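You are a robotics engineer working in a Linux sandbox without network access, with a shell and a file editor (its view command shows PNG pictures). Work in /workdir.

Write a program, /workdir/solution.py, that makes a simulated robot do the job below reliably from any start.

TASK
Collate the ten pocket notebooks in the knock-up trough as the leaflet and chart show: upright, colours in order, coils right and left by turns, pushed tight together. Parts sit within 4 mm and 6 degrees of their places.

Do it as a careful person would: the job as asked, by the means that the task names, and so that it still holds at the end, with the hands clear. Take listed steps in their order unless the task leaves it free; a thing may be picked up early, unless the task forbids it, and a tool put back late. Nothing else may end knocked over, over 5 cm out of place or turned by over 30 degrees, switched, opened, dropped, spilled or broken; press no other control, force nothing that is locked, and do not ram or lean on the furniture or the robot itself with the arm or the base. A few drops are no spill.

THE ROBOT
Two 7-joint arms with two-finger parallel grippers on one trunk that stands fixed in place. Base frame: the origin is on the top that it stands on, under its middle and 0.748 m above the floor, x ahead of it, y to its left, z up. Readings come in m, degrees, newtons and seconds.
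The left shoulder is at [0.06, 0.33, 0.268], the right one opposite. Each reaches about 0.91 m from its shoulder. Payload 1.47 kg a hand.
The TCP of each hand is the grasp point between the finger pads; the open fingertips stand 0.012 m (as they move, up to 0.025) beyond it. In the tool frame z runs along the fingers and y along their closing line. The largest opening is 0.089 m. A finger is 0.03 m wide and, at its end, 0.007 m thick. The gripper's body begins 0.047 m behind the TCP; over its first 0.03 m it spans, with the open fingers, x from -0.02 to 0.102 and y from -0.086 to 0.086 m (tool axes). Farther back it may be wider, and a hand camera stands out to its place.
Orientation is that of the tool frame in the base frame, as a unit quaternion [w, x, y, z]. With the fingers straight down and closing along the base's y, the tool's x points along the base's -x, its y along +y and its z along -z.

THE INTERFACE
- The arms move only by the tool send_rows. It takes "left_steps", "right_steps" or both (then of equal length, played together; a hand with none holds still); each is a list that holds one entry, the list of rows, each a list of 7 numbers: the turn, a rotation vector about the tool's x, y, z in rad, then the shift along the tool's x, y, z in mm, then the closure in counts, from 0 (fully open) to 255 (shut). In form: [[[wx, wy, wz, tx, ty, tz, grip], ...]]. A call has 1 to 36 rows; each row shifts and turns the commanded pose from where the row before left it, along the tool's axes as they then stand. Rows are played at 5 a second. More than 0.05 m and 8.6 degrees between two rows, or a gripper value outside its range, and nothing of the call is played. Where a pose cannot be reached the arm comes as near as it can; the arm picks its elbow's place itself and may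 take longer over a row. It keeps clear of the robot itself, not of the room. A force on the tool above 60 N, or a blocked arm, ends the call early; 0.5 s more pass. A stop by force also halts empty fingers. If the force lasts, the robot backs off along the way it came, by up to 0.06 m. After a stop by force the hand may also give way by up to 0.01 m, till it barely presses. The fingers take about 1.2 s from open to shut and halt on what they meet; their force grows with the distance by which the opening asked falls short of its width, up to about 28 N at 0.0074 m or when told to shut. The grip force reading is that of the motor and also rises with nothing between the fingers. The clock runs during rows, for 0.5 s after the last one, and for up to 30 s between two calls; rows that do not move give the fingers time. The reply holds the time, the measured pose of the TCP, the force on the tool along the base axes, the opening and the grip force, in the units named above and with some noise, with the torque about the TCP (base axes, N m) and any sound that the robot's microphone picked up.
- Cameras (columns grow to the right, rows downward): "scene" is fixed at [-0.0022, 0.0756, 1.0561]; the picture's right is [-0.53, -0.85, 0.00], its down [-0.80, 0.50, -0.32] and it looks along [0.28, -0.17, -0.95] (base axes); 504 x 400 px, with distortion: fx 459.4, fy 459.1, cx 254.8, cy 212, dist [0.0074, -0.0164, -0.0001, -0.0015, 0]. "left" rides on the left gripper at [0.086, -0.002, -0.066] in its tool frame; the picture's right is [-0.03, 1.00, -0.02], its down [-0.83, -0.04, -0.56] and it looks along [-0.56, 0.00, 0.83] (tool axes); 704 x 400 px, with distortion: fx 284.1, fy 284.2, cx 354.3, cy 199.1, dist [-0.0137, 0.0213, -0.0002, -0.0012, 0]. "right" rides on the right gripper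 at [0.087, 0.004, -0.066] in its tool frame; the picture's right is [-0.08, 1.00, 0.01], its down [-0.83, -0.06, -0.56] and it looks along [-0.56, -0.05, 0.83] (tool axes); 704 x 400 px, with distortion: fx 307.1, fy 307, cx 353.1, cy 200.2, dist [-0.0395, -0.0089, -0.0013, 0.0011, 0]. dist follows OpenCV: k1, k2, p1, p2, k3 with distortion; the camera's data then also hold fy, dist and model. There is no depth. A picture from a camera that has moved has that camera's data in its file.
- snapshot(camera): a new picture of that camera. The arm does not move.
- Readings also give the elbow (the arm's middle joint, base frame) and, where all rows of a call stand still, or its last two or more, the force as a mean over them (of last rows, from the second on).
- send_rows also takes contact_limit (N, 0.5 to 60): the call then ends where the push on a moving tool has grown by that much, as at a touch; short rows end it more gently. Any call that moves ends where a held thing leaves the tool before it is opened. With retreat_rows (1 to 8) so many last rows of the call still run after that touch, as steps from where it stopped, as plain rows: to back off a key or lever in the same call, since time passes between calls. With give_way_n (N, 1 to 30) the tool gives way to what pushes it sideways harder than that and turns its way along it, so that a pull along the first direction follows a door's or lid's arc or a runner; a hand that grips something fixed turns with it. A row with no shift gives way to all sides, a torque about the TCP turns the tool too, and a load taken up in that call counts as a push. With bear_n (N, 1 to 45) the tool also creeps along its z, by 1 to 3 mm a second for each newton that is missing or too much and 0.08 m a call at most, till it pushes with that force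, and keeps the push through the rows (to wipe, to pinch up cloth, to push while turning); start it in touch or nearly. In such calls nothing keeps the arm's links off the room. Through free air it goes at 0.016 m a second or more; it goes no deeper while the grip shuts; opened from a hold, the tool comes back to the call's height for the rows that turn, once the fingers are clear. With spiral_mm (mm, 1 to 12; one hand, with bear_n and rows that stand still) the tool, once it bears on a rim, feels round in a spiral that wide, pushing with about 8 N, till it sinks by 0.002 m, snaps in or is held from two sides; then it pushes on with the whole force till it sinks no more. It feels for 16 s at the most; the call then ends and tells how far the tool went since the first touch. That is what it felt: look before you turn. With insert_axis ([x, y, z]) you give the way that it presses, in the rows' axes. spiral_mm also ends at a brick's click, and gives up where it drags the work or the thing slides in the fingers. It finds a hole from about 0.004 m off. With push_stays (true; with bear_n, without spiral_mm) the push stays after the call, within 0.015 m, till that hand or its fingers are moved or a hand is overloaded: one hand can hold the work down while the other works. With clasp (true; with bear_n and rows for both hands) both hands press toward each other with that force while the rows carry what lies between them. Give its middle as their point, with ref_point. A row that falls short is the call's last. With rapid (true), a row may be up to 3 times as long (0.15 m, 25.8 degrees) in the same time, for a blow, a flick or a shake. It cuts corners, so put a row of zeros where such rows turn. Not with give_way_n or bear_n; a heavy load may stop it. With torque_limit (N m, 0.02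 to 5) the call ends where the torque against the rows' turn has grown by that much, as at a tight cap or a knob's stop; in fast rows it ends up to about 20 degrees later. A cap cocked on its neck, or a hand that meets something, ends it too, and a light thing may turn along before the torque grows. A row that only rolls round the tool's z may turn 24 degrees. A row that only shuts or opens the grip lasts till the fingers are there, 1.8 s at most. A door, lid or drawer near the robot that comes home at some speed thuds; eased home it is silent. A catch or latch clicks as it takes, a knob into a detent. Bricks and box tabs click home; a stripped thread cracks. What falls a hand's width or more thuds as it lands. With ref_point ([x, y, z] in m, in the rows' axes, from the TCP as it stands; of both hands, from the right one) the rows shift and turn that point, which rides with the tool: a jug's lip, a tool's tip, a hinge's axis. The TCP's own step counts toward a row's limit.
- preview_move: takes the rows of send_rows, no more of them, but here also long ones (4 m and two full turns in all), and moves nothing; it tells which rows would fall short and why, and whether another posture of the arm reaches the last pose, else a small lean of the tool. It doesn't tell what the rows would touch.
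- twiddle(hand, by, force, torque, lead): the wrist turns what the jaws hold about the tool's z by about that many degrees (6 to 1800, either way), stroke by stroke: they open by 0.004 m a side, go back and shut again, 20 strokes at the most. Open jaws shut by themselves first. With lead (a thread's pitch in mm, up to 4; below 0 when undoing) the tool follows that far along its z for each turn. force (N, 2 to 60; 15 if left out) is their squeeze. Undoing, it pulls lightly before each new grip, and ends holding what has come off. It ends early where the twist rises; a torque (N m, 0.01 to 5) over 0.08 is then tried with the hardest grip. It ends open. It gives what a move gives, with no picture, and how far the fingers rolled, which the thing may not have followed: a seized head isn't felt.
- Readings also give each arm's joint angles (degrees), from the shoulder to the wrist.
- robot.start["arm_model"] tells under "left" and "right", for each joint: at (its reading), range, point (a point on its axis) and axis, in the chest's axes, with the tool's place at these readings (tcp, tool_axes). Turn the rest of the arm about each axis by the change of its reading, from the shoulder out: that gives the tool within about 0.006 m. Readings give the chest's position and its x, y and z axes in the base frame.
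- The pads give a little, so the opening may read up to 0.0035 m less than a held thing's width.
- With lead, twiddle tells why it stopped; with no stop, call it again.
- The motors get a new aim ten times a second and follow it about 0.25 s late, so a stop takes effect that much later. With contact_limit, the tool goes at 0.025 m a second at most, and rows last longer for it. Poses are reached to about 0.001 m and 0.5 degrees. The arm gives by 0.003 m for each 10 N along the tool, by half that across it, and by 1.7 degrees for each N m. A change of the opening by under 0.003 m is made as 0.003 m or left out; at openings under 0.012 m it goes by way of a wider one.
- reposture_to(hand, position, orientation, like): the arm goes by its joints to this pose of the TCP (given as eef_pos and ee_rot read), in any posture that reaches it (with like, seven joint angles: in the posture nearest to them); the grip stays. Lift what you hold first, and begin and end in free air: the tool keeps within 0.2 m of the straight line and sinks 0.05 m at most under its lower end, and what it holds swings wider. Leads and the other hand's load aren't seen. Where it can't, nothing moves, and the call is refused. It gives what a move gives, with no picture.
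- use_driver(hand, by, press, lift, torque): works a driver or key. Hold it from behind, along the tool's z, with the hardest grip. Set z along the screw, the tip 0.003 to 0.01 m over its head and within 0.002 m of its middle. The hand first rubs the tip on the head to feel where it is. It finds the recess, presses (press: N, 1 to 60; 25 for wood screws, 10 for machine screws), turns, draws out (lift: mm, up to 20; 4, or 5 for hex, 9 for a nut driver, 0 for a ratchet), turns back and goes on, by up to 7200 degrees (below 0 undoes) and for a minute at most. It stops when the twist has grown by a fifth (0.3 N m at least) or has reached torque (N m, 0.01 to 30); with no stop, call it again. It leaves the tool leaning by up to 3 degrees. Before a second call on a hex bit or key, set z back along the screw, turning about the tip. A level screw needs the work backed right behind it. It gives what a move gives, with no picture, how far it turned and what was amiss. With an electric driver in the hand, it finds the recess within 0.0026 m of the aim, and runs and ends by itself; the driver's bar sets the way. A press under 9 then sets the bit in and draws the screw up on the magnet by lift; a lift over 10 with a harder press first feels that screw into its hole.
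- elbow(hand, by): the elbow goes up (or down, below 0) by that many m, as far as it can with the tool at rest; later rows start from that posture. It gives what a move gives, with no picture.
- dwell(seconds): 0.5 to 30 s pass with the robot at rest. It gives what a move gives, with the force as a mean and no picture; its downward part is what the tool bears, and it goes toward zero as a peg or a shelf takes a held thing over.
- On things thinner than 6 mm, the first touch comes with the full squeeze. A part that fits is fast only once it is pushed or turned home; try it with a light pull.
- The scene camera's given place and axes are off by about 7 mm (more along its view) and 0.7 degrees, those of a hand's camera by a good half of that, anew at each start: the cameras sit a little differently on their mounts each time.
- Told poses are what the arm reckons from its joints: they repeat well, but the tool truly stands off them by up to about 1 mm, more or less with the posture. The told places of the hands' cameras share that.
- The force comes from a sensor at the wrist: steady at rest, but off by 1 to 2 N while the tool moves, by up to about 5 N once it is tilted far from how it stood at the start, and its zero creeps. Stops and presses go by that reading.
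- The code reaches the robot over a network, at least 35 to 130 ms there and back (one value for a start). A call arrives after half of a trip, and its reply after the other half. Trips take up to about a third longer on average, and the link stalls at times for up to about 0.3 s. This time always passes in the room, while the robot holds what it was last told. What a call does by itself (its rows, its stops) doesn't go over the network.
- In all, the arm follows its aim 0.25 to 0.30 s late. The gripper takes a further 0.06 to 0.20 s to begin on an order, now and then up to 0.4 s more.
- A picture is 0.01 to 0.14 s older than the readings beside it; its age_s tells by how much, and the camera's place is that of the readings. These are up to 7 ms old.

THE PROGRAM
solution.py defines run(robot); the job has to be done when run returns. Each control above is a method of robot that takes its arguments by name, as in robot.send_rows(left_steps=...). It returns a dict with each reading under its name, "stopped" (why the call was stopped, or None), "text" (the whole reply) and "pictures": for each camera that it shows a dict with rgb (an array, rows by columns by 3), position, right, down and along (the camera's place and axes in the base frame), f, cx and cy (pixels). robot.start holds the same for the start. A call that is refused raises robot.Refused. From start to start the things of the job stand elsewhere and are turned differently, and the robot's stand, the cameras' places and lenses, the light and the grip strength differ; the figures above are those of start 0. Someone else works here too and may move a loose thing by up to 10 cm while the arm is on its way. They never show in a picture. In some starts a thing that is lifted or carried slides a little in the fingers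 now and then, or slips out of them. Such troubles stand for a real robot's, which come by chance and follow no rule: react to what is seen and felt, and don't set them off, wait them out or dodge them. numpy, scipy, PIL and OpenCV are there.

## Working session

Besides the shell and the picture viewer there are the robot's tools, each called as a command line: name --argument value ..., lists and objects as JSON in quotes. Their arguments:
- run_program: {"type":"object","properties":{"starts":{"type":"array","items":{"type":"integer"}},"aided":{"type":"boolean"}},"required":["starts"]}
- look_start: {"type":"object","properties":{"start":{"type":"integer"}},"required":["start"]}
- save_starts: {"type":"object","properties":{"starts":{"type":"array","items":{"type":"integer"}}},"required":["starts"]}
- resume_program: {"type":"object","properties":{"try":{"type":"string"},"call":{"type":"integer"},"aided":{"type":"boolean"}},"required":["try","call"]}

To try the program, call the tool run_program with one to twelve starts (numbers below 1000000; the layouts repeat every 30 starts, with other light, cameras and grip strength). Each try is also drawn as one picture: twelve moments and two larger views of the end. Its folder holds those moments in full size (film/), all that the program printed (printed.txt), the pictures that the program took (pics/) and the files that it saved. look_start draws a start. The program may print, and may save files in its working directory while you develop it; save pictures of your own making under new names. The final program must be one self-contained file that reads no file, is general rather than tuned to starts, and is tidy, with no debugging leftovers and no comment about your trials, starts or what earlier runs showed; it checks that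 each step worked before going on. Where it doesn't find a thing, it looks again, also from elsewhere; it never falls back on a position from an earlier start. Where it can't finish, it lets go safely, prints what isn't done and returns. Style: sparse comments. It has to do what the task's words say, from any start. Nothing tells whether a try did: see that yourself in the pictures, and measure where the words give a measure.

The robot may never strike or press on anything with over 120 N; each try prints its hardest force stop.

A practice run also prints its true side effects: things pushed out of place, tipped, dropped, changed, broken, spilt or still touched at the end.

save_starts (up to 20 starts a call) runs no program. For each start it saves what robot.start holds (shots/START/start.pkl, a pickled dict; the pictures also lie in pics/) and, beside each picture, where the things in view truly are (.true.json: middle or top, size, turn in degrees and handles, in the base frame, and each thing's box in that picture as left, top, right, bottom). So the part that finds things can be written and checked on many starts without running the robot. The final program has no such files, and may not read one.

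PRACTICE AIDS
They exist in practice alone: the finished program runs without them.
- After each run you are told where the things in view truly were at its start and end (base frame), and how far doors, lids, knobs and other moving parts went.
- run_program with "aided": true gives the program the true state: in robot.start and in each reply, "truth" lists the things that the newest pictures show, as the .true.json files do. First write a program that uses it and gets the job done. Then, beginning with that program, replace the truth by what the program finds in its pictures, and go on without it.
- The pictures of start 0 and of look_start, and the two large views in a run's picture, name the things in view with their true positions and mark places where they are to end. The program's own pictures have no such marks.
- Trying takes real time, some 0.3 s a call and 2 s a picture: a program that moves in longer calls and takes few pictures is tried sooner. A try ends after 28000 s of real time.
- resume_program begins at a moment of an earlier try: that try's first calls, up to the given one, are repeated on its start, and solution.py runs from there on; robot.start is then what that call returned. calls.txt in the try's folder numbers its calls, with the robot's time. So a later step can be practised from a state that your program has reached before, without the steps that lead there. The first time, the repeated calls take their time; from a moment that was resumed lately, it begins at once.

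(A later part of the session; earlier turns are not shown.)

```bash
cd /workdir && ls && ls src dev && wc -l src/* && cat build.sh final.sh && cat src/h_job.py
```

```text
__pycache__
build.sh
dev
final.sh
final_v1.py
final_v2.py
mont.py
pics
runs
shots
solution.py
src
src_v1
src_v2
start0
v
dev:
aided1.py
base0.py
base1.py
calls.py
drops.py
ed.py
fake.py
fits.pkl
flat.py
geo.py
h_photo.py
harness.py
kin.py
lib.py
lowers.py
mkresume.py
placed.py
see.py
shape.py
shape2.py
shape3.py
shape4.py
sheet.py
show.sh
slides.pkl
src_020
strays.py
sum.py
t1.py
t10.py
t11.py
t12.py
t13.py
t2.py
t20.py
t21.py
t22.py
t23.py
t24.py
t25.py
t26.py
t27.py
t28.py
t3.py
t30.py
t31.py
t32.py
t33.py
t3b.py
t4.py
t5.py
t6.py
t7.py
t8.py
t9.py
trace.py
v1.py
v2.py
v3.py
v4.py
verify.py

src:
a_geometry.py
b_world.py
c_vision.py
d_read.py
e_search.py
f_arm.py
g_plan.py
g_slide.py
h_job.py
  136 src/a_geometry.py
   89 src/b_world.py
  222 src/c_vision.py
   57 src/d_read.py
  113 src/e_search.py
  164 src/f_arm.py
  194 src/g_plan.py
  184 src/g_slide.py
  408 src/h_job.py
 1567 total
cd /workdir; cat src/*.py "$@" > solution.py; python3 -m py_compile solution.py && wc -l solution.py
cd /workdir; cat src/*.py | grep -v '^ *log(' > solution.py; python3 -m py_compile solution.py && wc -l solution.py; awk 'length>120{print FILENAME": "FNR}' solution.py; grep -n 'log(' solution.py | grep -v np.log
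# ---------------------------------------------------------------- the job

OVERVIEWS = [((0.14, -0.04, 0.46), (0.38, -0.04, 0)), ((0.16, -0.14, 0.52), (0.38, -0.18, 0)),
             ((0.18, 0.04, 0.52), (0.38, 0.12, 0))]
SURVEY = [((-0.14, 0, 0.33), (0.05, 0, 0.05), [X]), ((0.03, 0.2, 0.33), (0, 0.04, 0.04), [-Y]),
          ((0, 0, 0.33), (0, -0.1, 0.05), [-Y]), ((0.04, 0, 0.34), (0, 0, 0.05), [-X]),
          ((0, -0.08, 0.32), (0, 0.11, 0.04), [Y])]
SURROUNDS = [((-0.08, y, 0.45), (x, 1.6 * y, 0)) for x, y in ((-0.25, -0.12), (0, -0.25), (-0.25, 0.12), (0, 0.2))]
MEETING_SPOTS = [(-0.13, 0, 0.22), (-0.06, 0, 0.3), (0, 0, 0.38)]
FREE_SPOTS = [(-0.19, y, 0) for y in (-0.08, 0.08, 0, -0.16, 0.16)] + [(0, y, 0) for y in (-0.36, 0.36)]
DRAGGING, PUSHING = {"bear_n": 8, "contact_limit": 22}, {"contact_limit": 12}
CHART_EYES = [(0.03, -0.08, 0.41), (0, -0.2, 0.46), (-0.03, 0, 0.42), (0.08, -0.22, 0.5)]


class Job(Workplace):
    def __init__(self, robot):
        super().__init__(robot)
        self.chart, self.pack = None, []

    def find_bench(self):
        arm = self.right
        for eye, at in OVERVIEWS:
            tool = facing(eye, np.subtract(at, eye), X) @ inv(arm.camera)
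            if not any(arm.swing(tool, joints) for joints in arm.postures(tool)):
                continue
            pictures = [self.snapshot()]
            bench, _, _, support = fit_bench(pictures, guess_bench(pictures[0]), (8, 6, 4, 4))
            if support < 0.6:
                continue
            self.bench = bench
            pictures += sum((self.look(*view) for view in SURVEY), [])
            self.bench, self.mount_error, leans, support = fit_bench(pictures, bench, (12, 8, 6, 4, 4, 3, 2, 2))
            if support > 0.7 and len(pictures) > 2:
                self.grasps = grasps_for(self.bench)
                return pictures, leans
        raise Stuck("the racks and the trough were not found")

    def survey(self):
        self.park(self.left)
        pictures, leans = self.find_bench()
        self.books = [Notebook(self.bench.slot(slot, lean), None) for slot, lean in enumerate(leans)]
        charts = (read_chart(picture, self.bench) for eye in CHART_EYES
                  for picture in self.look(eye, (0.27, -0.225, 0.215), [Z]))
        self.chart = next(filter(None, charts), None)
        if not self.chart:
            raise Stuck("the chart could not be read")
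        mismatch = []
        for book in self.books:
            if coil_evidence(pictures, self.bench, book.pose, self.things(book)) < 0:
                book.pose = book.pose @ turn(Z, 180)
            mismatch.append(hue_mismatch(pictures, self.bench, book.pose, self.things(book), self.chart))
        for slot, index in zip(*linear_sum_assignment(np.square(mismatch))):
            book, lean = self.books[slot], leans[slot]
            book.hues = self.chart[index].hues
            # Grasped nearly upright, a notebook does not bind in its slot.
            book.pose = self.bench.slot(slot, lean / 3) @ inv(self.bench.slot(slot, lean)) @ book.pose

    def place(self, index, **options):
        return self.bench.place(index, self.chart[index].coil_side, **options)

    def way_down(self, grasp, first_lean=8):
        """The tool's way into the trough, leaning off the pack to leave room for a finger."""
        return [self.place(len(self.pack), lean=lean, gap=0.003) @ frame(height * Z) @ grasp
                for lean, height in ((first_lean, self.bench.high + 0.025), (8, 0.075), (8, 0))]

    def can_insert(self, arm, book, grasp):
        way, boxes = self.way_down(grasp), self.things(book)
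        loose = [self.bench.notebook(other.pose) for other in self.books if other not in self.pack + [book]]
        return (abs(grasp[0, 1]) > 0.9 and self.hand_room(way[-1], self.bench.thick, boxes) > 0.002
                and self.load_room(way[-1] @ inv(grasp), loose) > 0.002
                and self.reaches(arm, way, boxes + [MAST]))

    def way_in(self, tool, opening, boxes):
        """The empty hand's way from free air to the pose, or None."""
        way = [tool]
        for step in range(14):
            way.append(frame(0.015 * unit((step > 2) * Z - tool[:3, 2])) @ way[-1])
            room = self.hand_room(way[-1], opening, boxes)
            if room < 0.001:
                return None
            if room > 0.02 and step > 2:
                return [way[-1], way[3], tool]
        return None

    def height_of(self, pose):
        """How far a notebook's lowest corner is above the racks' plates."""
        return apply(inv(self.bench.pose), self.bench.notebook(pose).skin(1))[:, 2].min()

    def way_up(self, tool, grasp, boxes, pose):
        """The way on which a grasped notebook comes free and rises above all else, or None."""
        at_rest = min(self.load_room(pose, boxes), 0)
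        back, front = -tool[:3, 2], -self.bench.pose[:3, 0]
        directions = unit([Z, Z + back, back, Z + front, Z + 2 * front])
        for out in np.vstack([length * directions for length in (0.045, 0.025, 0.07)]):
            top = out + max(self.bench.high + 0.025 - self.height_of(pose) - out[2], 0.01) * Z
            shifts = map(frame, [*np.linspace(0, out, 5)[1:], *np.linspace(out, top, 7)[1:]])
            if all(self.hand_room(shift @ tool, grasp.width, boxes) > 0.001
                   and self.load_room(shift @ pose, boxes) > at_rest - 0.002 for shift in shifts):
                return [frame(out) @ tool, frame(top) @ tool]
        return None

    def ways(self, pose, grasp, boxes):
        """The way in and the way up for a grasp of a notebook at this pose; a false value for one that is barred."""
        tool = pose @ grasp.tool
        way_in = (tool[2, 2] < 0.1 and all(self.hand_room(tool, width, boxes) > 0.001 for width in grasp[2:])
                  and self.way_in(tool, grasp.opening, boxes + [self.bench.notebook(pose)]))
        return way_in, way_in and self.way_up(tool, grasp, boxes, pose)

    def way_for(self, stroke, pose, boxes):
        """The shut hand's way in to a stroke, along it and out again; or None."""
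        way_in = self.way_in(stroke.tool, SHUT, boxes + [self.bench.notebook(pose)])
        end, eased = (frame((stroke.length - back) * stroke.ahead) @ stroke.tool for back in (0, 0.004))
        return way_in and way_in + [end] + (self.way_in(eased, SHUT, boxes) or way_in)[::-1]

    def pick_plans(self, book):
        """Arm, grasp, way in and way up for each grasp that looks possible; first those that suit the trough."""
        boxes, others = self.things(book) + self.stands(), []
        grasps = [grasp for grasp in self.grasps if not book.has_failed(book.pose @ grasp.tool)]
        ways = functools.lru_cache(None)(lambda index: self.ways(book.pose, grasps[index], boxes))
        for arm, index in sorted(itertools.product((self.right, self.left), range(len(grasps))),
                                 key=lambda pair: grasps[pair[1]].cost + 0.45 * (pair[0] is self.left)):
            grasp, (way_in, way_up) = grasps[index], ways(index)
            if way_up and self.reaches(arm, way_in + way_up, self.things(book)):
                if self.can_insert(arm, book, grasp.tool):
                    yield arm, grasp, way_in, way_up
                else:
                    others.append((arm, grasp, way_in, way_up))
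        yield from others

    def pick(self, book):
        """Take the notebook and lift it; False if no grasp is within reach."""
        for arm, grasp, way_in, way_up in self.pick_plans(book):
            self.park(self.other(arm))
            self.set_jaws(arm, grasp.opening)
            if self.get_ready(arm, way_in + way_up):
                unloaded = self.grip(arm, book, grasp, way_in)
                if arm.book and self.lift(arm, way_up, unloaded):
                    return True
                arm.let_go(grasp.opening)
                book.misses.append(way_in[2])
                book.sure = False
                arm.move(arm.tool @ frame(-0.04 * Z), way_in[0], step=0.015)
                raise Mishap("a notebook could not be taken up")
        return False

    def grip(self, arm, book, grasp, way):
        """Shut the fingers on the notebook, which becomes the arm's if they meet it. Gives the force before."""
        arm.move(way[1])
        unloaded = arm.force
        arm.move(way[2], contact_limit=8)
        if norm(difference(way[2], arm.tool)[0]) < 0.004:
            arm.jaws(SHUT)
            if -0.005 < arm.opening - grasp.width < 0.0035:
                arm.book, arm.grasp = book, grasp.tool
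        return unloaded

    def lift(self, arm, way, unloaded):
        """Draw the notebook out, giving way sideways wherever it binds; False if it will not come."""
        goal, along = way[0], unit((way[0] - arm.tool)[:3, 3])
        for _ in range(4):
            push = arm.force - unloaded
            aside = frame(np.clip(0.0007 * (push - push @ along * along), -0.002, 0.002))
            goal = aside @ goal
            if not arm.move(aside @ arm.tool, goal, contact_limit=8):
                arm.move(way[1])
                return True
        return False

    def slide(self, book, plans):
        """Make the first stroke of the first plan that an arm can get to; False if there is none."""
        for promise, outcome in plans:
            stroke = outcome.strokes[0]
            way = self.way_for(stroke, book.pose, self.things(book) + self.stands())
            arm = self.shut_hand_at(way)
            if arm:
                log("drag", stroke.pressing, len(outcome.strokes), self.bench.pose[:3, :3].T @ stroke.ahead * stroke.length * 1000, round(promise, 2))
                book.slides.append((book.pose, stroke))
                book.pose, book.sure = last_pose(self.bench.notebook(book.pose), self.things(book), stroke), False
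                arm.move(way[1])
                arm.move(way[2] @ frame(0.012 * stroke.pressing * Z), contact_limit=3)
                if norm((arm.tool - way[2])[:3, 3]) < 0.004 + 0.012 * stroke.pressing:
                    arm.move(frame(stroke.length * stroke.ahead) @ arm.tool, step=0.007,
                             **DRAGGING if stroke.pressing else PUSHING)
                arm.move(*way[4:] if norm((arm.tool - way[3])[:2, 3]) < 0.012 else way[2::-1], contact_limit=15)
                return True
        return False

    def free(self, book):
        """Slide a notebook that offers no grasp, or else take up one that stands in the way of that."""
        plans = Rehearsal(self, book).plans()
        neighbours = sorted((other for other in self.books if not other.astray), key=book.distance)
        if self.slide(book, [plan for plan in plans if plan[0] > 0.05 * (len(book.slides) + 1)]):
            return True
        return any(self.pick(other) for other in neighbours if book.distance(other) < 0.2) or self.slide(book, plans)

    def lower(self, arm, way):
        """Lower the held notebook between the trough's walls, stepping away from one that it meets."""
        log("lean", round(np.degrees(np.arcsin((inv(self.bench.pose) @ arm.tool @ inv(arm.grasp))[0, 2]))))
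        inward, across, _ = self.bench.trough[:3, :3].T
        up = unit(way[0][:3, 3] - way[2][:3, 3])
        floor = apply(self.place(len(self.pack)), -self.bench.high / 2 * Z)
        arm.move(way[1])
        at_rest, aside, step = arm.moment_about(floor), 0.0, 0.0
        for _ in range(9):
            arm.move(frame(aside * across - 0.005 * up) @ way[2], contact_limit=4)
            height = (arm.tool - way[2])[:3, 3] @ up
            if height < 26 * self.bench.mm:
                return True
            arm.move(frame(-0.0015 * up) @ arm.tool)
            wall = np.sign((arm.moment_about(floor) - at_rest) @ inward)
            step = -wall * (0.002 if step * wall > 0 else 0.004)
            aside += step
            arm.move(frame(0.006 * up) @ arm.tool, frame(aside * across + (height + 0.005) * up) @ way[2])
        arm.move(way[1], way[0])
        return False

    def insert(self, arm):
        """Stand the held notebook against the pack; False if it will not go in."""
        self.park(self.other(arm))
        if not (self.can_insert(arm, arm.book, arm.grasp)
                and any(self.get_ready(arm, self.way_down(arm.grasp, lean)) for lean in (36, 28, 20, 8))
                and self.lower(arm, self.way_down(arm.grasp))):
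            return False
        arm.book.pose = self.place(len(self.pack))
        arm.move(frame(self.bench.trough[:3, :3] @ (0.004, 0, 0.001)) @ arm.tool, step=0.002)
        book = arm.let_go(0.015)
        book.sure = book.fell = False
        arm.move(arm.tool @ frame(-0.04 * Z), step=0.008)
        arm.move(frame(0.05 * Z) @ arm.tool)
        self.locate(book, views=1)
        return True

    def meetings(self, giver, grasp):
        """Poses for the held notebook at which the two hands come from their own sides and from above."""
        given, taken = giver.grasp[:3, 2], grasp.tool[:3, 2]
        hands = facing((0, 0, 0), given - taken, given + taken + X / 99)
        for spot, forward, heading, slope in itertools.product(MEETING_SPOTS, (15, 50), (0, 25, -25), (0, 25, -25)):
            level = facing((0, 0, 0), Y if giver is self.right else -Y, -Z)
            yield (frame(apply(self.bench.pose, spot)) @ turn(Z, heading) @ turn(X, slope) @ turn(Y, -forward)
                   @ level @ inv(hands))

    def hand_over(self, giver):
        """Pass the notebook to the other hand, for a grasp that suits the trough better."""
        taker, book = self.other(giver), giver.book
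        hand, boxes = finger_boxes(giver.grasp, giver.opening) + body_boxes(giver.grasp), self.things(book) + [MAST]
        grasps = (grasp for grasp in self.grasps if self.hand_room(grasp.tool, grasp.opening, hand) > 0.015)
        grasps = sorted(itertools.islice(grasps, 12), key=lambda grasp: not self.can_insert(taker, book, grasp.tool))
        for poses in zip(*[self.meetings(giver, grasp) for grasp in grasps[:4]]):
            for grasp, pose in zip(grasps, poses):
                way_in = [pose @ grasp.tool @ frame(-back * Z) for back in (0.07, 0.04, 0)]
                way_out = [pose @ giver.grasp @ frame(-back * Z) for back in (0, 0.07)]
                joints = next((joints for joints in self.postures_along(giver, way_out, boxes)
                               if self.reaches(taker, way_in, boxes + giver.boxes(joints, giver.opening))), None)
                if joints is None or self.hand_room(way_in[0], grasp.opening, boxes) < 0.015:
                    continue
                self.park(taker)
                if not (self.go(giver, way_out[0], joints) and giver.can_move(way_out[1])):
                    continue
                book.pose = pose
                taker.jaws(grasp.opening)
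                if self.get_ready(taker, way_in):
                    self.grip(taker, book, grasp, way_in)
                    if not taker.book:
                        taker.jaws(grasp.opening)
                        taker.move(way_in[0], step=0.012)
                        return False
                    giver.let_go(min(giver.opening + 0.016, OPEN))
                    giver.move(way_out[1], step=0.012)
                    return True
        return False

    def lay_down(self, arm):
        """Set the held notebook on the free table before the bench, leaning so that it lies down."""
        self.park(self.other(arm))
        boxes = self.obstacles(arm)
        spots = sorted(FREE_SPOTS, key=lambda spot: -clearance(apply(self.bench.pose, [spot]), self.stands(), 0.1))
        for spot, tilt, heading, end in itertools.product(spots, (90, 65, 40, 15), range(0, 360, 45), range(4)):
            pose = self.bench.pose @ frame(spot) @ turn(Z, heading) @ turn(Y, tilt) @ turn(X, 90 * end)
            if (pose @ arm.grasp)[2, 2] > (pose @ turn(Z, 180) @ arm.grasp)[2, 2]:
                pose = pose @ turn(Z, 180)
            drop = self.height_of(pose) + 10 * self.bench.mm
            way = [frame((height - drop) * Z) @ pose @ arm.grasp for height in (0.12, 0.03, -0.003)]
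            if (way[0][2, 2] < -0.6 and self.hand_room(way[2], OPEN, boxes) > -0.004
                    and self.load_room(way[1] @ inv(arm.grasp), boxes) > 0.02 and self.get_ready(arm, way)):
                arm.move(way[1])
                arm.move(way[2], contact_limit=4)
                break
        else:
            arm.move(frame(-0.3 * Z) @ arm.tool, contact_limit=4)
        book = arm.let_go(min(arm.opening + 0.03, OPEN))
        book.pose, book.sure = arm.tool @ inv(arm.grasp), False
        arm.move(arm.tool @ frame(-0.05 * Z), step=0.01)

    def locate(self, book, views=3):
        """Look for the notebook where it is thought to be, then all about, till close views confirm it."""
        self.park(self.left)
        pictures, boxes, overviews = [], self.things(book), iter((SURVEY, SURROUNDS))
        for count in (views, 3, 3, 3, 3):
            pictures += self.look_closely(book, count)
            expected = book.pose
            book.pose, seen = Search(pictures, self.bench, book.hues, boxes).find(expected)
            if seen and norm((book.pose - expected)[:3, 3]) < 0.0035 * count:
                book.sure = True
                log("located", self.books.index(book))
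                return
            if not seen:
                pictures += sum((self.look(*view) for view in next(overviews, [])), [])
                for picture in pictures:
                    fit_camera(picture, self.bench, boxes)
                book.pose, _ = Search(pictures, self.bench, book.hues, boxes).find(expected)
        raise Stuck("a notebook that slipped away was not found")

    def is_near(self, book, index, shifts, degrees):
        shift, spin = difference(self.place(index), book.pose)
        return np.all(np.abs(shift) < shifts) and np.degrees(norm(spin)) < degrees

    def fetch(self):
        """Count the next notebook into the pack if it stands there, else take it up."""
        index = len(self.pack)
        wanted = [book for book in self.books if book not in self.pack
                  and hue_gap(book.hues, self.chart[index].hues).max() < 8]
        for book in sorted(wanted, key=lambda book: not book.astray):
            if (book.fell or not self.is_near(book, index, (0.02, 0.005, 0.0045), 20)) and self.pick(book):
                return
            if self.is_near(book, index, (0.02, 0.005, 0.008), 20):
                loose = not self.is_near(book, index, (0.003, 0.005, 0.008), 4)
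                log("placed", index, np.concatenate(difference(self.place(index), book.pose)) * 1000)
                book.pose = self.place(index)
                self.pack.append(book)
                if loose:
                    self.push_tight()
                return
            if book.astray and len(book.slides) < 16 and self.free(book):
                return
        raise Stuck("the next notebook cannot be grasped")

    def push_tight(self):
        """Press on the front cover with the shut fingers; True if the pack then feels tight."""
        trough = self.bench.trough
        spot = (-len(self.pack) * self.bench.thick, 0, 0.4 * self.bench.high)
        for lean, closing in itertools.product((40, 50), (X, -X, Y, -Y)):
            tool = trough @ facing(spot, apply(turn(Y, -lean), -Z), closing) @ frame(-fingertip(SHUT) * Z)
            overlap = apply(inv(trough) @ tool, hand_skin(SHUT))[:, 0].max() - spot[0]
            way = [frame(trough[:3, :3] @ (x - overlap, 0, z)) @ tool
                   for x, z in ((-0.02, 0.08), (-0.02, 0), (0.008, 0))]
            room = min(self.hand_room(pose, SHUT, self.things(self.pack[-1]) + self.stands()) for pose in way[:2])
            arm = room > 0.003 and self.shut_hand_at(way)
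            if arm:
                touched = arm.move(way[1], way[2], step=0.004, contact_limit=6)
                slack = (way[2] - arm.tool)[:3, 3] @ trough[:3, 0] - 0.008
                log("push", lean, closing, touched, slack)
                arm.move(way[1], way[0], step=0.015)
                return touched and slack < 0.003
        return False

    def close_up(self):
        """Push the full pack tight, and look whether its front notebook then stands in its place."""
        front = self.pack[-1]
        for views in (1, 3, 3):
            tight = self.push_tight()
            self.locate(front, views)
            if tight and self.is_near(front, len(self.pack) - 1, 0.004, 6):
                return
        raise Stuck("the pack does not close up")

    def step(self):
        """Do what is due next; True once the job is done."""
        holder = next((arm for arm in (self.right, self.left) if arm.book), None)
        lost = next((book for book in self.books if not book.sure), None)
        if not self.chart:
            self.survey()
        elif holder:
            if not (self.insert(holder) or self.hand_over(holder)):
                self.lay_down(holder)
        elif lost:
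            self.locate(lost)
        elif len(self.pack) < len(self.chart):
            self.fetch()
        else:
            self.close_up()
            return True
        return False

    def collate(self):
        for _ in range(90):
            try:
                if self.step():
                    return
            except Mishap as mishap:
                print(f"Looking again: {mishap}")
        raise Stuck("too much went wrong")

    def withdraw(self):
        for arm in sorted((self.right, self.left), key=lambda arm: arm.book is not None):
            with contextlib.suppress(Mishap, Stuck, self.robot.Refused):
                if arm.book:
                    self.lay_down(arm)
            with contextlib.suppress(Mishap, Stuck, self.robot.Refused):
                self.park(arm)


def run(robot):
    job = Job(robot)
    try:
        job.collate()
    except (Stuck, robot.Refused) as reason:
        print(f"Not done: {reason}; {len(job.pack)} of 10 notebooks are in the pack.")
    job.withdraw()
```

```bash
cd /workdir && cat src/g_slide.py src/g_plan.py
```

```text
# ---------------------------------------------------------------- sliding a notebook

Stroke = collections.namedtuple("Stroke", "tool ahead length pressing")
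Outcome = collections.namedtuple("Outcome", "pose worth chance before strokes")
HALF_TIP = (0.015, 0.007)
CORNERS = lattice(*[(-1, 1)] * 3)
CROSSES = np.cross(np.eye(3)[:, None], np.eye(3))


def contacts(book, rim, poses, halves):
    """Which boxes are near the notebook, and where: index, point, normal and gap, all in its frame."""
    poses = inv(book.pose) @ poses
    theirs = poses[:, :3, :3].transpose(0, 2, 1)
    axes = unit(np.hstack([0 * theirs + np.eye(3), theirs] + [theirs @ cross + 1e-9 for cross in CROSSES]))
    offsets = -axes @ poses[:, :3, 3:]
    gaps = (np.abs(offsets) - np.abs(axes @ poses[:, :3, :3]) @ halves[..., None])[..., 0] - np.abs(axes) @ book.half
    for i in np.flatnonzero(gaps.max(1) < 0.006):
        corners, best = apply(poses[i], CORNERS * halves[i]), gaps[i].argmax()
        points = np.vstack([rim, corners])
        beyond = np.vstack([np.abs(apply(inv(poses[i]), rim)) - halves[i], np.abs(corners) - book.half]).max(1)
        for j in set(np.argmin(beyond + 0.06 * CORNERS @ points.T, 1)):
            yield i, points[j], axes[i, best] * np.sign(offsets[i, best]), gaps[i, best] + beyond[j] - beyond.min()


def foretell(book, boxes, stroke, friction=0.3):
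    """The notebook's and the tool's pose after every 2 mm of the shut hand's stroke, till it jams.

    In each step the notebook departs as little from a free fall as its contacts' friction cones allow.
    """
    book, fingers = copy.copy(book), finger_boxes(stroke.tool, SHUT)
    poses, halves = map(np.array, zip(*[(box.pose, box.half + box.padding) for box in fingers + boxes]))
    rim = np.vstack([book.edges(0.005)[0], CORNERS]) * book.half
    gyration = np.sqrt((book.half @ book.half - book.half ** 2) / 3)
    step, fall, give = 0.002 * stroke.ahead, 0.004, stroke.pressing * stroke.tool[:3, 2] / 4
    for _ in range(round(stroke.length / 0.002)):
        near = list(contacts(book, rim, poses, halves)) or [(0, X, X, 1)]
        index, points, normals, gaps = (np.repeat(part, 6, 0) for part in zip(*near))
        is_finger, axes = index[:, None] < len(fingers), book.pose[:3, :3]
        tangents = unit(np.cross(normals, np.resize([X, -X, Y, -Y, Z, -Z], normals.shape)))
        cones = normals + np.where(is_finger, 0.6, friction) * tangents
        on_hand = is_finger * cones @ axes.T
        rows = np.c_[cones, np.cross(points, cones) / gyration, -on_hand @ give]
        free = fall * np.r_[-axes[2], 0, 0, 0, 4]
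        overlaps = on_hand @ step - gaps - rows @ free
        forces = nnls(np.vstack([rows.T, np.eye(len(rows)) / 4]), np.r_[np.zeros(7), 4 * overlaps], maxiter=9999)[0]
        if forces @ on_hand @ stroke.ahead > 20 * fall:
            return
        change = free + forces @ rows
        book.pose = book.pose @ nudge(np.r_[change[:3], change[3:6] / gyration])
        poses[:len(fingers), :3, 3] += step + change[6] * give
        yield book.pose, poses[0] @ inv(fingers[0].pose) @ stroke.tool


def last_pose(book, *conditions):
    return [book.pose, *(pose for pose, _ in foretell(book, *conditions))][-1]


class Grid:
    """Which cells of 3 mm about the bench are taken by the boxes."""

    def __init__(self, bench, boxes):
        cells = bench.pose @ frame((-0.42, -0.48, -10 * bench.mm - 0.0015), 0.003 * np.eye(3))
        self.to_cells, self.taken = inv(cells), np.zeros((250, 320, 80), bool)
        i, j, k = np.indices(self.taken.shape, np.float32, sparse=True)
        for box in boxes:
            rows = np.float32((inv(box.pose) @ cells)[:3] / (box.half[:, None] + box.padding + 0.001))
            self.taken |= np.all([np.abs(a * i + d + b * j + c * k) < 1 for a, b, c, d in rows], 0)

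    def fitting(self, tools, opening):
        """The indices of the tool's poses at which the hand has room."""
        kept = np.arange(len(tools))
        for stride in (41, 7, 1):
            cells = np.int32(spread_over(self.to_cells @ tools[kept], hand_skin(opening)[::stride]) + 0.5)
            kept = kept[~self.taken.take(np.ravel_multi_index(cells.T, self.taken.shape, "clip")).any(0)]
        return kept


class Rehearsal:
    """Tries strokes on a model of a notebook, to find those after which it can be grasped."""

    def __init__(self, workplace, book):
        self.workplace, self.book, self.bench = workplace, book, workplace.bench
        self.boxes = workplace.things(book) + workplace.stands()
        self.grid, self.random = Grid(self.bench, self.boxes), np.random.default_rng(len(book.slides))
        self.grasps = [grasp for grasp in workplace.grasps if grasp.width == self.bench.wide]
        self.holds = np.array([grasp.tool for grasp in self.grasps])
        angles = lattice(range(-45, 46, 15), range(135, 226, 15), range(0, 360, 15))
        self.hands = np.array([self.bench.pose @ frame(axes=axes)
                               for axes in Rotation.from_euler("XYZ", angles, degrees=True).as_matrix()])

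    def roomy_grasps(self, pose):
        tools = pose @ self.holds
        x, y, _ = apply(inv(self.bench.pose), pose[:3, 3])
        downward = np.flatnonzero((tools[:, 2, 2] < -0.5) & (x > -0.22) & (abs(y) < 0.38))
        return downward[self.grid.fitting(tools[downward], OPEN)]

    def worth(self, pose):
        return 1 - 6 / (6 + len(self.roomy_grasps(pose)))

    def can_grasp(self, pose):
        for index in self.random.permutation(self.roomy_grasps(pose))[:5]:
            way_in, way_up = self.workplace.ways(pose, self.grasps[index], self.boxes)
            if way_up and self.workplace.either_reaches(way_in + way_up, self.book):
                return True
        return False

    def any_stroke(self, book):
        """A push or a drag at a random spot, with the hand turned so that it has room to go far; or None."""
        random, floor = self.random, self.bench.pose[2, 3] + 0.003
        pressing = random.random() < 0.2
        ahead = -(self.bench.pose @ turn(Z, 15 * max(random.integers(-6, 24), 0)))[:3, 0]
        toward, gap = (-Z, 0.004) if pressing else (ahead, random.uniform(0.004, 0.012))
        far = apply(book.pose, random.uniform(-1, 1, 3) * book.half * (0, 1, 1)) - toward
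        spot, tools = far + toward * (book.hit(far, toward) - gap), self.hands.copy()
        tips = spot - np.outer(np.abs(toward @ tools[:, :3, :2]) @ HALF_TIP, toward)
        if not pressing:
            level = random.choice([floor - 10 * self.bench.mm, floor, spot[2] - 0.008])
            tips[:, 2] = level + np.abs(tools[:, 2, :2]) @ HALF_TIP
        tools[:, :3, 3] = tips - fingertip(SHUT) * tools[:, :3, 2]
        tools = random.permutation(tools[self.grid.fitting(tools, SHUT)])[:60]
        tools = tools[self.grid.fitting(tools @ frame(-0.04 * Z), SHUT)]
        tools, length = tools[book.distance(spread_over(tools, hand_skin(SHUT)[::5])).min(1) > 0.003], 0
        for distance in np.arange(0.015, random.uniform(0.03, 0.3), 0.015):
            fitting = self.grid.fitting(frame(distance * ahead) @ tools, SHUT)
            if not len(fitting):
                break
            tools, length = tools[fitting], distance
        return length and Stroke(min(random.choice(tools, 4), key=lambda tool: tool[2, 2]), ahead, length, pressing)

    def chance(self, pose, stroke):
        """A drag depends on the fingertips' grip, and what has failed is apt to fail again."""
        failures = sum(apart(before, pose) < 0.015 and made.pressing == stroke.pressing
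                       and made.ahead @ stroke.ahead > 0.8 for before, made in self.book.slides)
        return (0.45 if stroke.pressing else 0.8) * 0.3 ** failures

    def outcomes(self, start, count):
        """Where so many random strokes would take the notebook next, centimetre by centimetre."""
        book = self.bench.notebook(start.pose)
        for stroke in filter(None, (self.any_stroke(book) for _ in range(count))):
            last, chance = start.pose, start.chance * self.chance(start.pose, stroke)
            for pose, tool in itertools.islice(foretell(book, self.boxes, stroke), 2, None, 5):
                length = (tool - stroke.tool)[:3, 3] @ stroke.ahead
                moved = apart(last, pose) > 0.003
                if length > 0.03 and not moved or self.workplace.hand_room(tool, SHUT, self.boxes) < 0.002:
                    break
                if moved:
                    strokes = start.strokes + [stroke._replace(length=length)]
                    yield Outcome(pose, self.worth(pose), chance, start.pose, strokes)
                last = pose

    def sure_worth(self, outcome):
        """The mean worth at rest if the hand's place and the friction are a little off."""
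        stroke, worths = outcome.strokes[-1], []
        for friction, aside, rise in ((0.2, 0.002, 0), (0.5, -0.002, 0), (0.35, 0, 0.002)):
            pose, offset = outcome.before, frame(aside * np.cross(Z, stroke.ahead) + rise * Z)
            for part in (stroke._replace(tool=offset @ stroke.tool), Stroke(frame(Z), X, 0.03, False)):
                pose = last_pose(self.bench.notebook(pose), self.boxes, part, friction)
            worths.append(self.worth(pose))
        return np.mean(worths)

    def can_make(self, outcome):
        way = self.workplace.way_for(outcome.strokes[-1], outcome.before, self.boxes)
        return way and self.workplace.either_reaches(way, self.book)

    def plans(self):
        """First strokes and their promise, best first. The search goes on from poses unlike those tried."""
        start = Outcome(self.book.pose, 0, 1, None, [])
        plans, fringe, novelty, tried = [], [], np.zeros(0), []
        for count, enough in zip([1500] + [400] * 15, np.geomspace(0.5, 0.05, 16)):
            outcomes = sorted(self.outcomes(start, count), key=lambda o: o.strokes[-1].length / 2 - o.chance * o.worth)
            distinct = {id(o.strokes[-1].tool): o for o in reversed(outcomes) if o.worth}
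            best = sorted(distinct.values(), key=lambda o: -o.chance * o.worth)[:count // 40]
            good = itertools.islice((o for o in best if self.can_make(o) and self.can_grasp(o.pose)), count // 150)
            plans += [(o.chance * self.sure_worth(o), o) for o in good]
            if any(promise > enough for promise, _ in plans):
                break
            tried.append(start.pose)
            fringe += outcomes
            fringe.sort(key=lambda o: -o.chance * min(0.06, *(apart(o.pose, pose) for pose in tried)))
            start = next(filter(self.can_make, fringe[:40]), start)
            plans.append((0.01 * start.chance, start))
        return sorted((plan for plan in plans if plan[1].strokes), key=lambda plan: -plan[0])


# ---------------------------------------------------------------- planning moves

Grasp = collections.namedtuple("Grasp", "cost tool width opening")
MAST = Box("robot", np.eye(4), (-0.15, 0.03), (-0.035, 0.035), (0, 0.9))


def grasps_for(bench):
    """Ways to hold a notebook, best first: by the covers at its rim, or across its width."""
    book, grasps = bench.notebook(np.eye(4)), []
    rim = [(y, z) for y, z in lattice((-1, 0, 1), (-1, -0.5, 0, 0.5, 1)) if y or abs(z) == 1]
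    for lean, flip in itertools.product(range(-165, 181, 15), (1, -1)):
        for (y, z), inset, opening in itertools.product(rim, (0.012, 0.003), (0.0227, 0.015)):
            pad = (0, y, z) * (book.half - inset)
            tool = facing(pad, apply(turn(X, lean), -Z), flip * X) @ frame(-0.014 * Z)
            if book.distance(apply(tool, -0.022 * Z)) > 0:
                cost = abs(lean) / 45 + abs(y) + 1 - z + (inset < 0.01) + (opening < 0.02) / 2
                grasps.append(Grasp(cost, tool, bench.thick, opening))
        approach = apply(turn(Y, lean), -Z)
        for z, beyond in itertools.product(np.linspace(-50, 50, 11) * bench.mm, (0.008, -0.0018, -0.0028)):
            corner = z - 0.015 * np.sign(approach[2].round(2))
            square = abs(approach[0])
            if (square > 0.45 if beyond > 0 else square > 0.95 or 0.1 < square < 0.3) and abs(corner) < 47 * bench.mm:
                depth = np.sign(approach[0]) * (book.half[0] + beyond - 0.015 * abs(approach[2]))
                tool = facing((depth, 0, z), approach, flip * Y) @ frame(-fingertip(bench.wide - 0.002) * Z)
                cost = 4 + abs(approach[2]) + abs(z + 0.005) * 20 - 550 * min(beyond, 0)
                grasps.append(Grasp(cost, tool, bench.wide, min(OPEN, bench.wide + 0.012)))
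    return sorted([g for g in grasps if clearance(apply(g.tool, hand_skin(g.opening)), [book]) > 0.0005],
                  key=lambda g: g.cost)


class Notebook:
    """`sure` is False while it may lie elsewhere than at `pose`; `fell`, till it is set down again."""

    def __init__(self, pose, hues):
        self.pose, self.hues, self.sure, self.fell = pose, hues, True, False
        self.slot, self.misses, self.slides = pose, [], []

    @property
    def astray(self):
        return norm((self.pose - self.slot)[:3, 3]) > 0.01

    def distance(self, other):
        return norm((self.pose - other.pose)[:2, 3])

    def has_failed(self, tool):
        changes = [difference(tool, miss) for miss in self.misses]
        return sum(norm(shift) < 0.015 and norm(spin) < 0.3 for shift, spin in changes) > 1


class Workplace:
    """What is known of the bench, and how the arms get about without touching it."""

    def __init__(self, robot):
        self.robot = robot
        self.right, self.left = Arm(robot, "right"), Arm(robot, "left")
        self.bench, self.books, self.grasps = None, [], []
        self.mount_error, self.white = np.eye(4), None

    def other(self, arm):
        return self.left if arm is self.right else self.right

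    def things(self, *but):
        books = [self.bench.notebook(book.pose, book.hues) for book in self.books if book.sure and book not in but]
        return self.bench.fixtures + self.bench.room + books

    def stands(self):
        return [MAST, self.right.pillar(), self.left.pillar()]

    def obstacles(self, arm, *but):
        other = self.other(arm)
        return self.things(arm.book, *but) + other.boxes(other.joints, other.opening) + [MAST]

    def hand_room(self, tool, opening, boxes):
        return clearance(apply(tool, hand_skin(round(opening, 3))), boxes)

    def load_room(self, pose, boxes):
        return clearance(self.bench.notebook(pose).skin(0.009), boxes)

    def room_at(self, arm, joints, boxes):
        tool = arm.chain(joints)[2]
        all_boxes = boxes + [arm.pillar()] + arm.shoulder(joints)
        load = self.load_room(tool @ inv(arm.grasp), all_boxes) if arm.book else 1
        return min(arm.clearance(joints, boxes), self.hand_room(tool, arm.opening, all_boxes), load)

    def swings_clear(self, arm, stops):
        boxes = self.obstacles(arm)
        margin = min(0.01, self.room_at(arm, stops[0], boxes) - 0.002)
        return all(self.room_at(arm, joints, boxes) > margin for a, b in zip(stops, stops[1:])
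                   for joints in np.linspace(a, b, int(norm((b - a) * (3, 3, 3, 3, 2, 2, 1)) / 10) + 2)[1:])

    def go(self, arm, tool, joints):
        """Swing to a pose through free air, if need be higher up and further out. False if there is no way."""
        def raised(joints):
            pose = arm.chain(joints)[2]
            outward = (pose[:3, 3] - arm.points[0]) * (1, 1, 0)
            higher = arm.solve(frame(0.1 * Z + max(0.24 - norm(outward), 0) * unit(outward)) @ pose, joints)
            return [] if higher is None else [higher]

        up, down = raised(arm.joints), raised(joints)
        turn_last = [np.r_[stop[:6], arm.joints[6]] for stop in down]
        turn_first = [np.r_[stop[:6], joints[6]] for stop in up]
        detours = ([], down, up, up + down, up + turn_last + down, up + turn_first + down,
                   [arm.came_from] + down, up + [PARKED] + down)
        clear = (stops for stops in detours if self.swings_clear(arm, [arm.joints, *stops, joints]))
        return any(all(arm.swing(arm.chain(stop)[2], stop) for stop in stops) and arm.swing(tool, joints)
                   for stops in itertools.islice(clear, 3))

    def set_jaws(self, arm, opening):
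        """Open or shut the empty hand, further back if there is no room for that where it is."""
        boxes, sweep = self.things(), np.linspace(arm.asked, opening, 5)
        for tool in (arm.tool @ frame(-back * Z) for back in (0, 0.03, 0.06, 0.09)):
            if min(self.hand_room(tool, width, boxes) for width in sweep) > 0.008:
                if norm(tool - arm.tool) > 0.01:
                    arm.move(tool, contact_limit=8)
                break
        arm.jaws(opening)

    def postures_along(self, arm, way, boxes):
        """Postures at the way's first pose from which the arm can follow the rest."""
        for first in arm.postures(way[0]):
            stops = [arm.solve(tool, first) for tool in way]
            if all(stop is not None and np.abs(stop - first).max() < 70 and arm.clearance(stop, boxes) > 0.012
                   for stop in stops):
                yield first

    def reaches(self, arm, way, boxes):
        return any(True for _ in self.postures_along(arm, way, boxes))

    def either_reaches(self, way, *but):
        return any(self.reaches(arm, way, self.things(*but) + [MAST]) for arm in (self.right, self.left))

    def get_ready(self, arm, way):
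        """Go to the way's first pose so that the rest can follow."""
        return any(self.go(arm, way[0], joints) and arm.can_move(*way[1:])
                   for joints in self.postures_along(arm, way, self.obstacles(arm)))

    def shut_hand_at(self, way):
        """The arm whose shut hand could be brought to the way's start, or None."""
        for arm in (self.right, self.left):
            if self.reaches(arm, way, self.things()):
                self.park(self.other(arm))
                self.set_jaws(arm, SHUT)
                if self.get_ready(arm, way):
                    return arm
        return None

    def park(self, arm):
        tool = arm.chain(PARKED)[2]
        if norm(arm.tool - tool) > 0.05 and not (self.bench and self.go(arm, tool, PARKED)):
            arm.move(frame(max(0.3 - arm.tool[2, 3], 0) * Z) @ arm.tool)
            arm.swing(tool, PARKED)

    def snapshot(self):
        data = self.robot.snapshot(camera="right")["pictures"]["right"]
        if self.white is None:
            self.white = white_of(data)
        return Picture(data, camera_pose(data) @ inv(self.right.camera), self.right.opening,
                       self.mount_error, self.white)

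    def look(self, eye, at, downs=(X, Y, -X, -Y)):
        """A list with the right hand's picture from `eye`, or an empty one. All in the bench's frame."""
        arm, options = self.right, []
        for down in downs:
            tool = self.bench.pose @ facing(eye, np.subtract(at, eye), down) @ inv(arm.camera)
            options += [(np.abs(joints - arm.joints).max() + 3 * abs(joints[2]) + 200 * tool[2, 2], tool, joints)
                        for joints in arm.postures(tool)]
        for _, tool, joints in sorted(options, key=lambda option: option[0]):
            room = min(self.hand_room(tool, opening, self.obstacles(arm)) for opening in (OPEN, OPEN / 2, SHUT))
            if room > 0.012 and self.go(arm, tool, joints):
                arm.jaws(OPEN)
                return [self.snapshot()]
        return []

    def look_closely(self, book, count):
        """Pictures of where the notebook is thought to be, from sides that differ and show cover and coil."""
        to_bench, boxes, pictures = inv(self.bench.pose), self.things(book), []
        cover = apply(book.pose, lattice([0], (-30, 0, 30), range(-55, 56, 22)) * self.bench.mm)
        middle = book.pose[:3, 3]
        sides = np.array([apply(turn(Z, heading) @ turn(Y, tilt), Z)
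                          for tilt in (15, 33, 50) for heading in range(0, 360, 30)])
        eyes = middle + 0.24 * sides
        seen = np.mean([np.min([box.hit(eye, cover - eye) for box in boxes], 0) > 0.99 for eye in eyes], 1)
        square = np.abs(sides @ book.pose[:3, :2])
        worth = (seen + 0.05) * np.clip(square[:, 0], 0.15, 0.65) * np.clip(square[:, 1], 0.25, 0.4)
        worth /= 1 + norm(eyes - (self.right.tool @ self.right.camera)[:3, 3], axis=1)
        while len(pictures) < count and worth.max() > 0:
            best = worth.argmax()
            worth[best] = 0
            for picture in self.look(apply(to_bench, eyes[best]), apply(to_bench, middle)):
                pictures.append(picture)
                worth *= np.minimum(norm(sides - sides[best], axis=1), 0.9)
        return pictures
```

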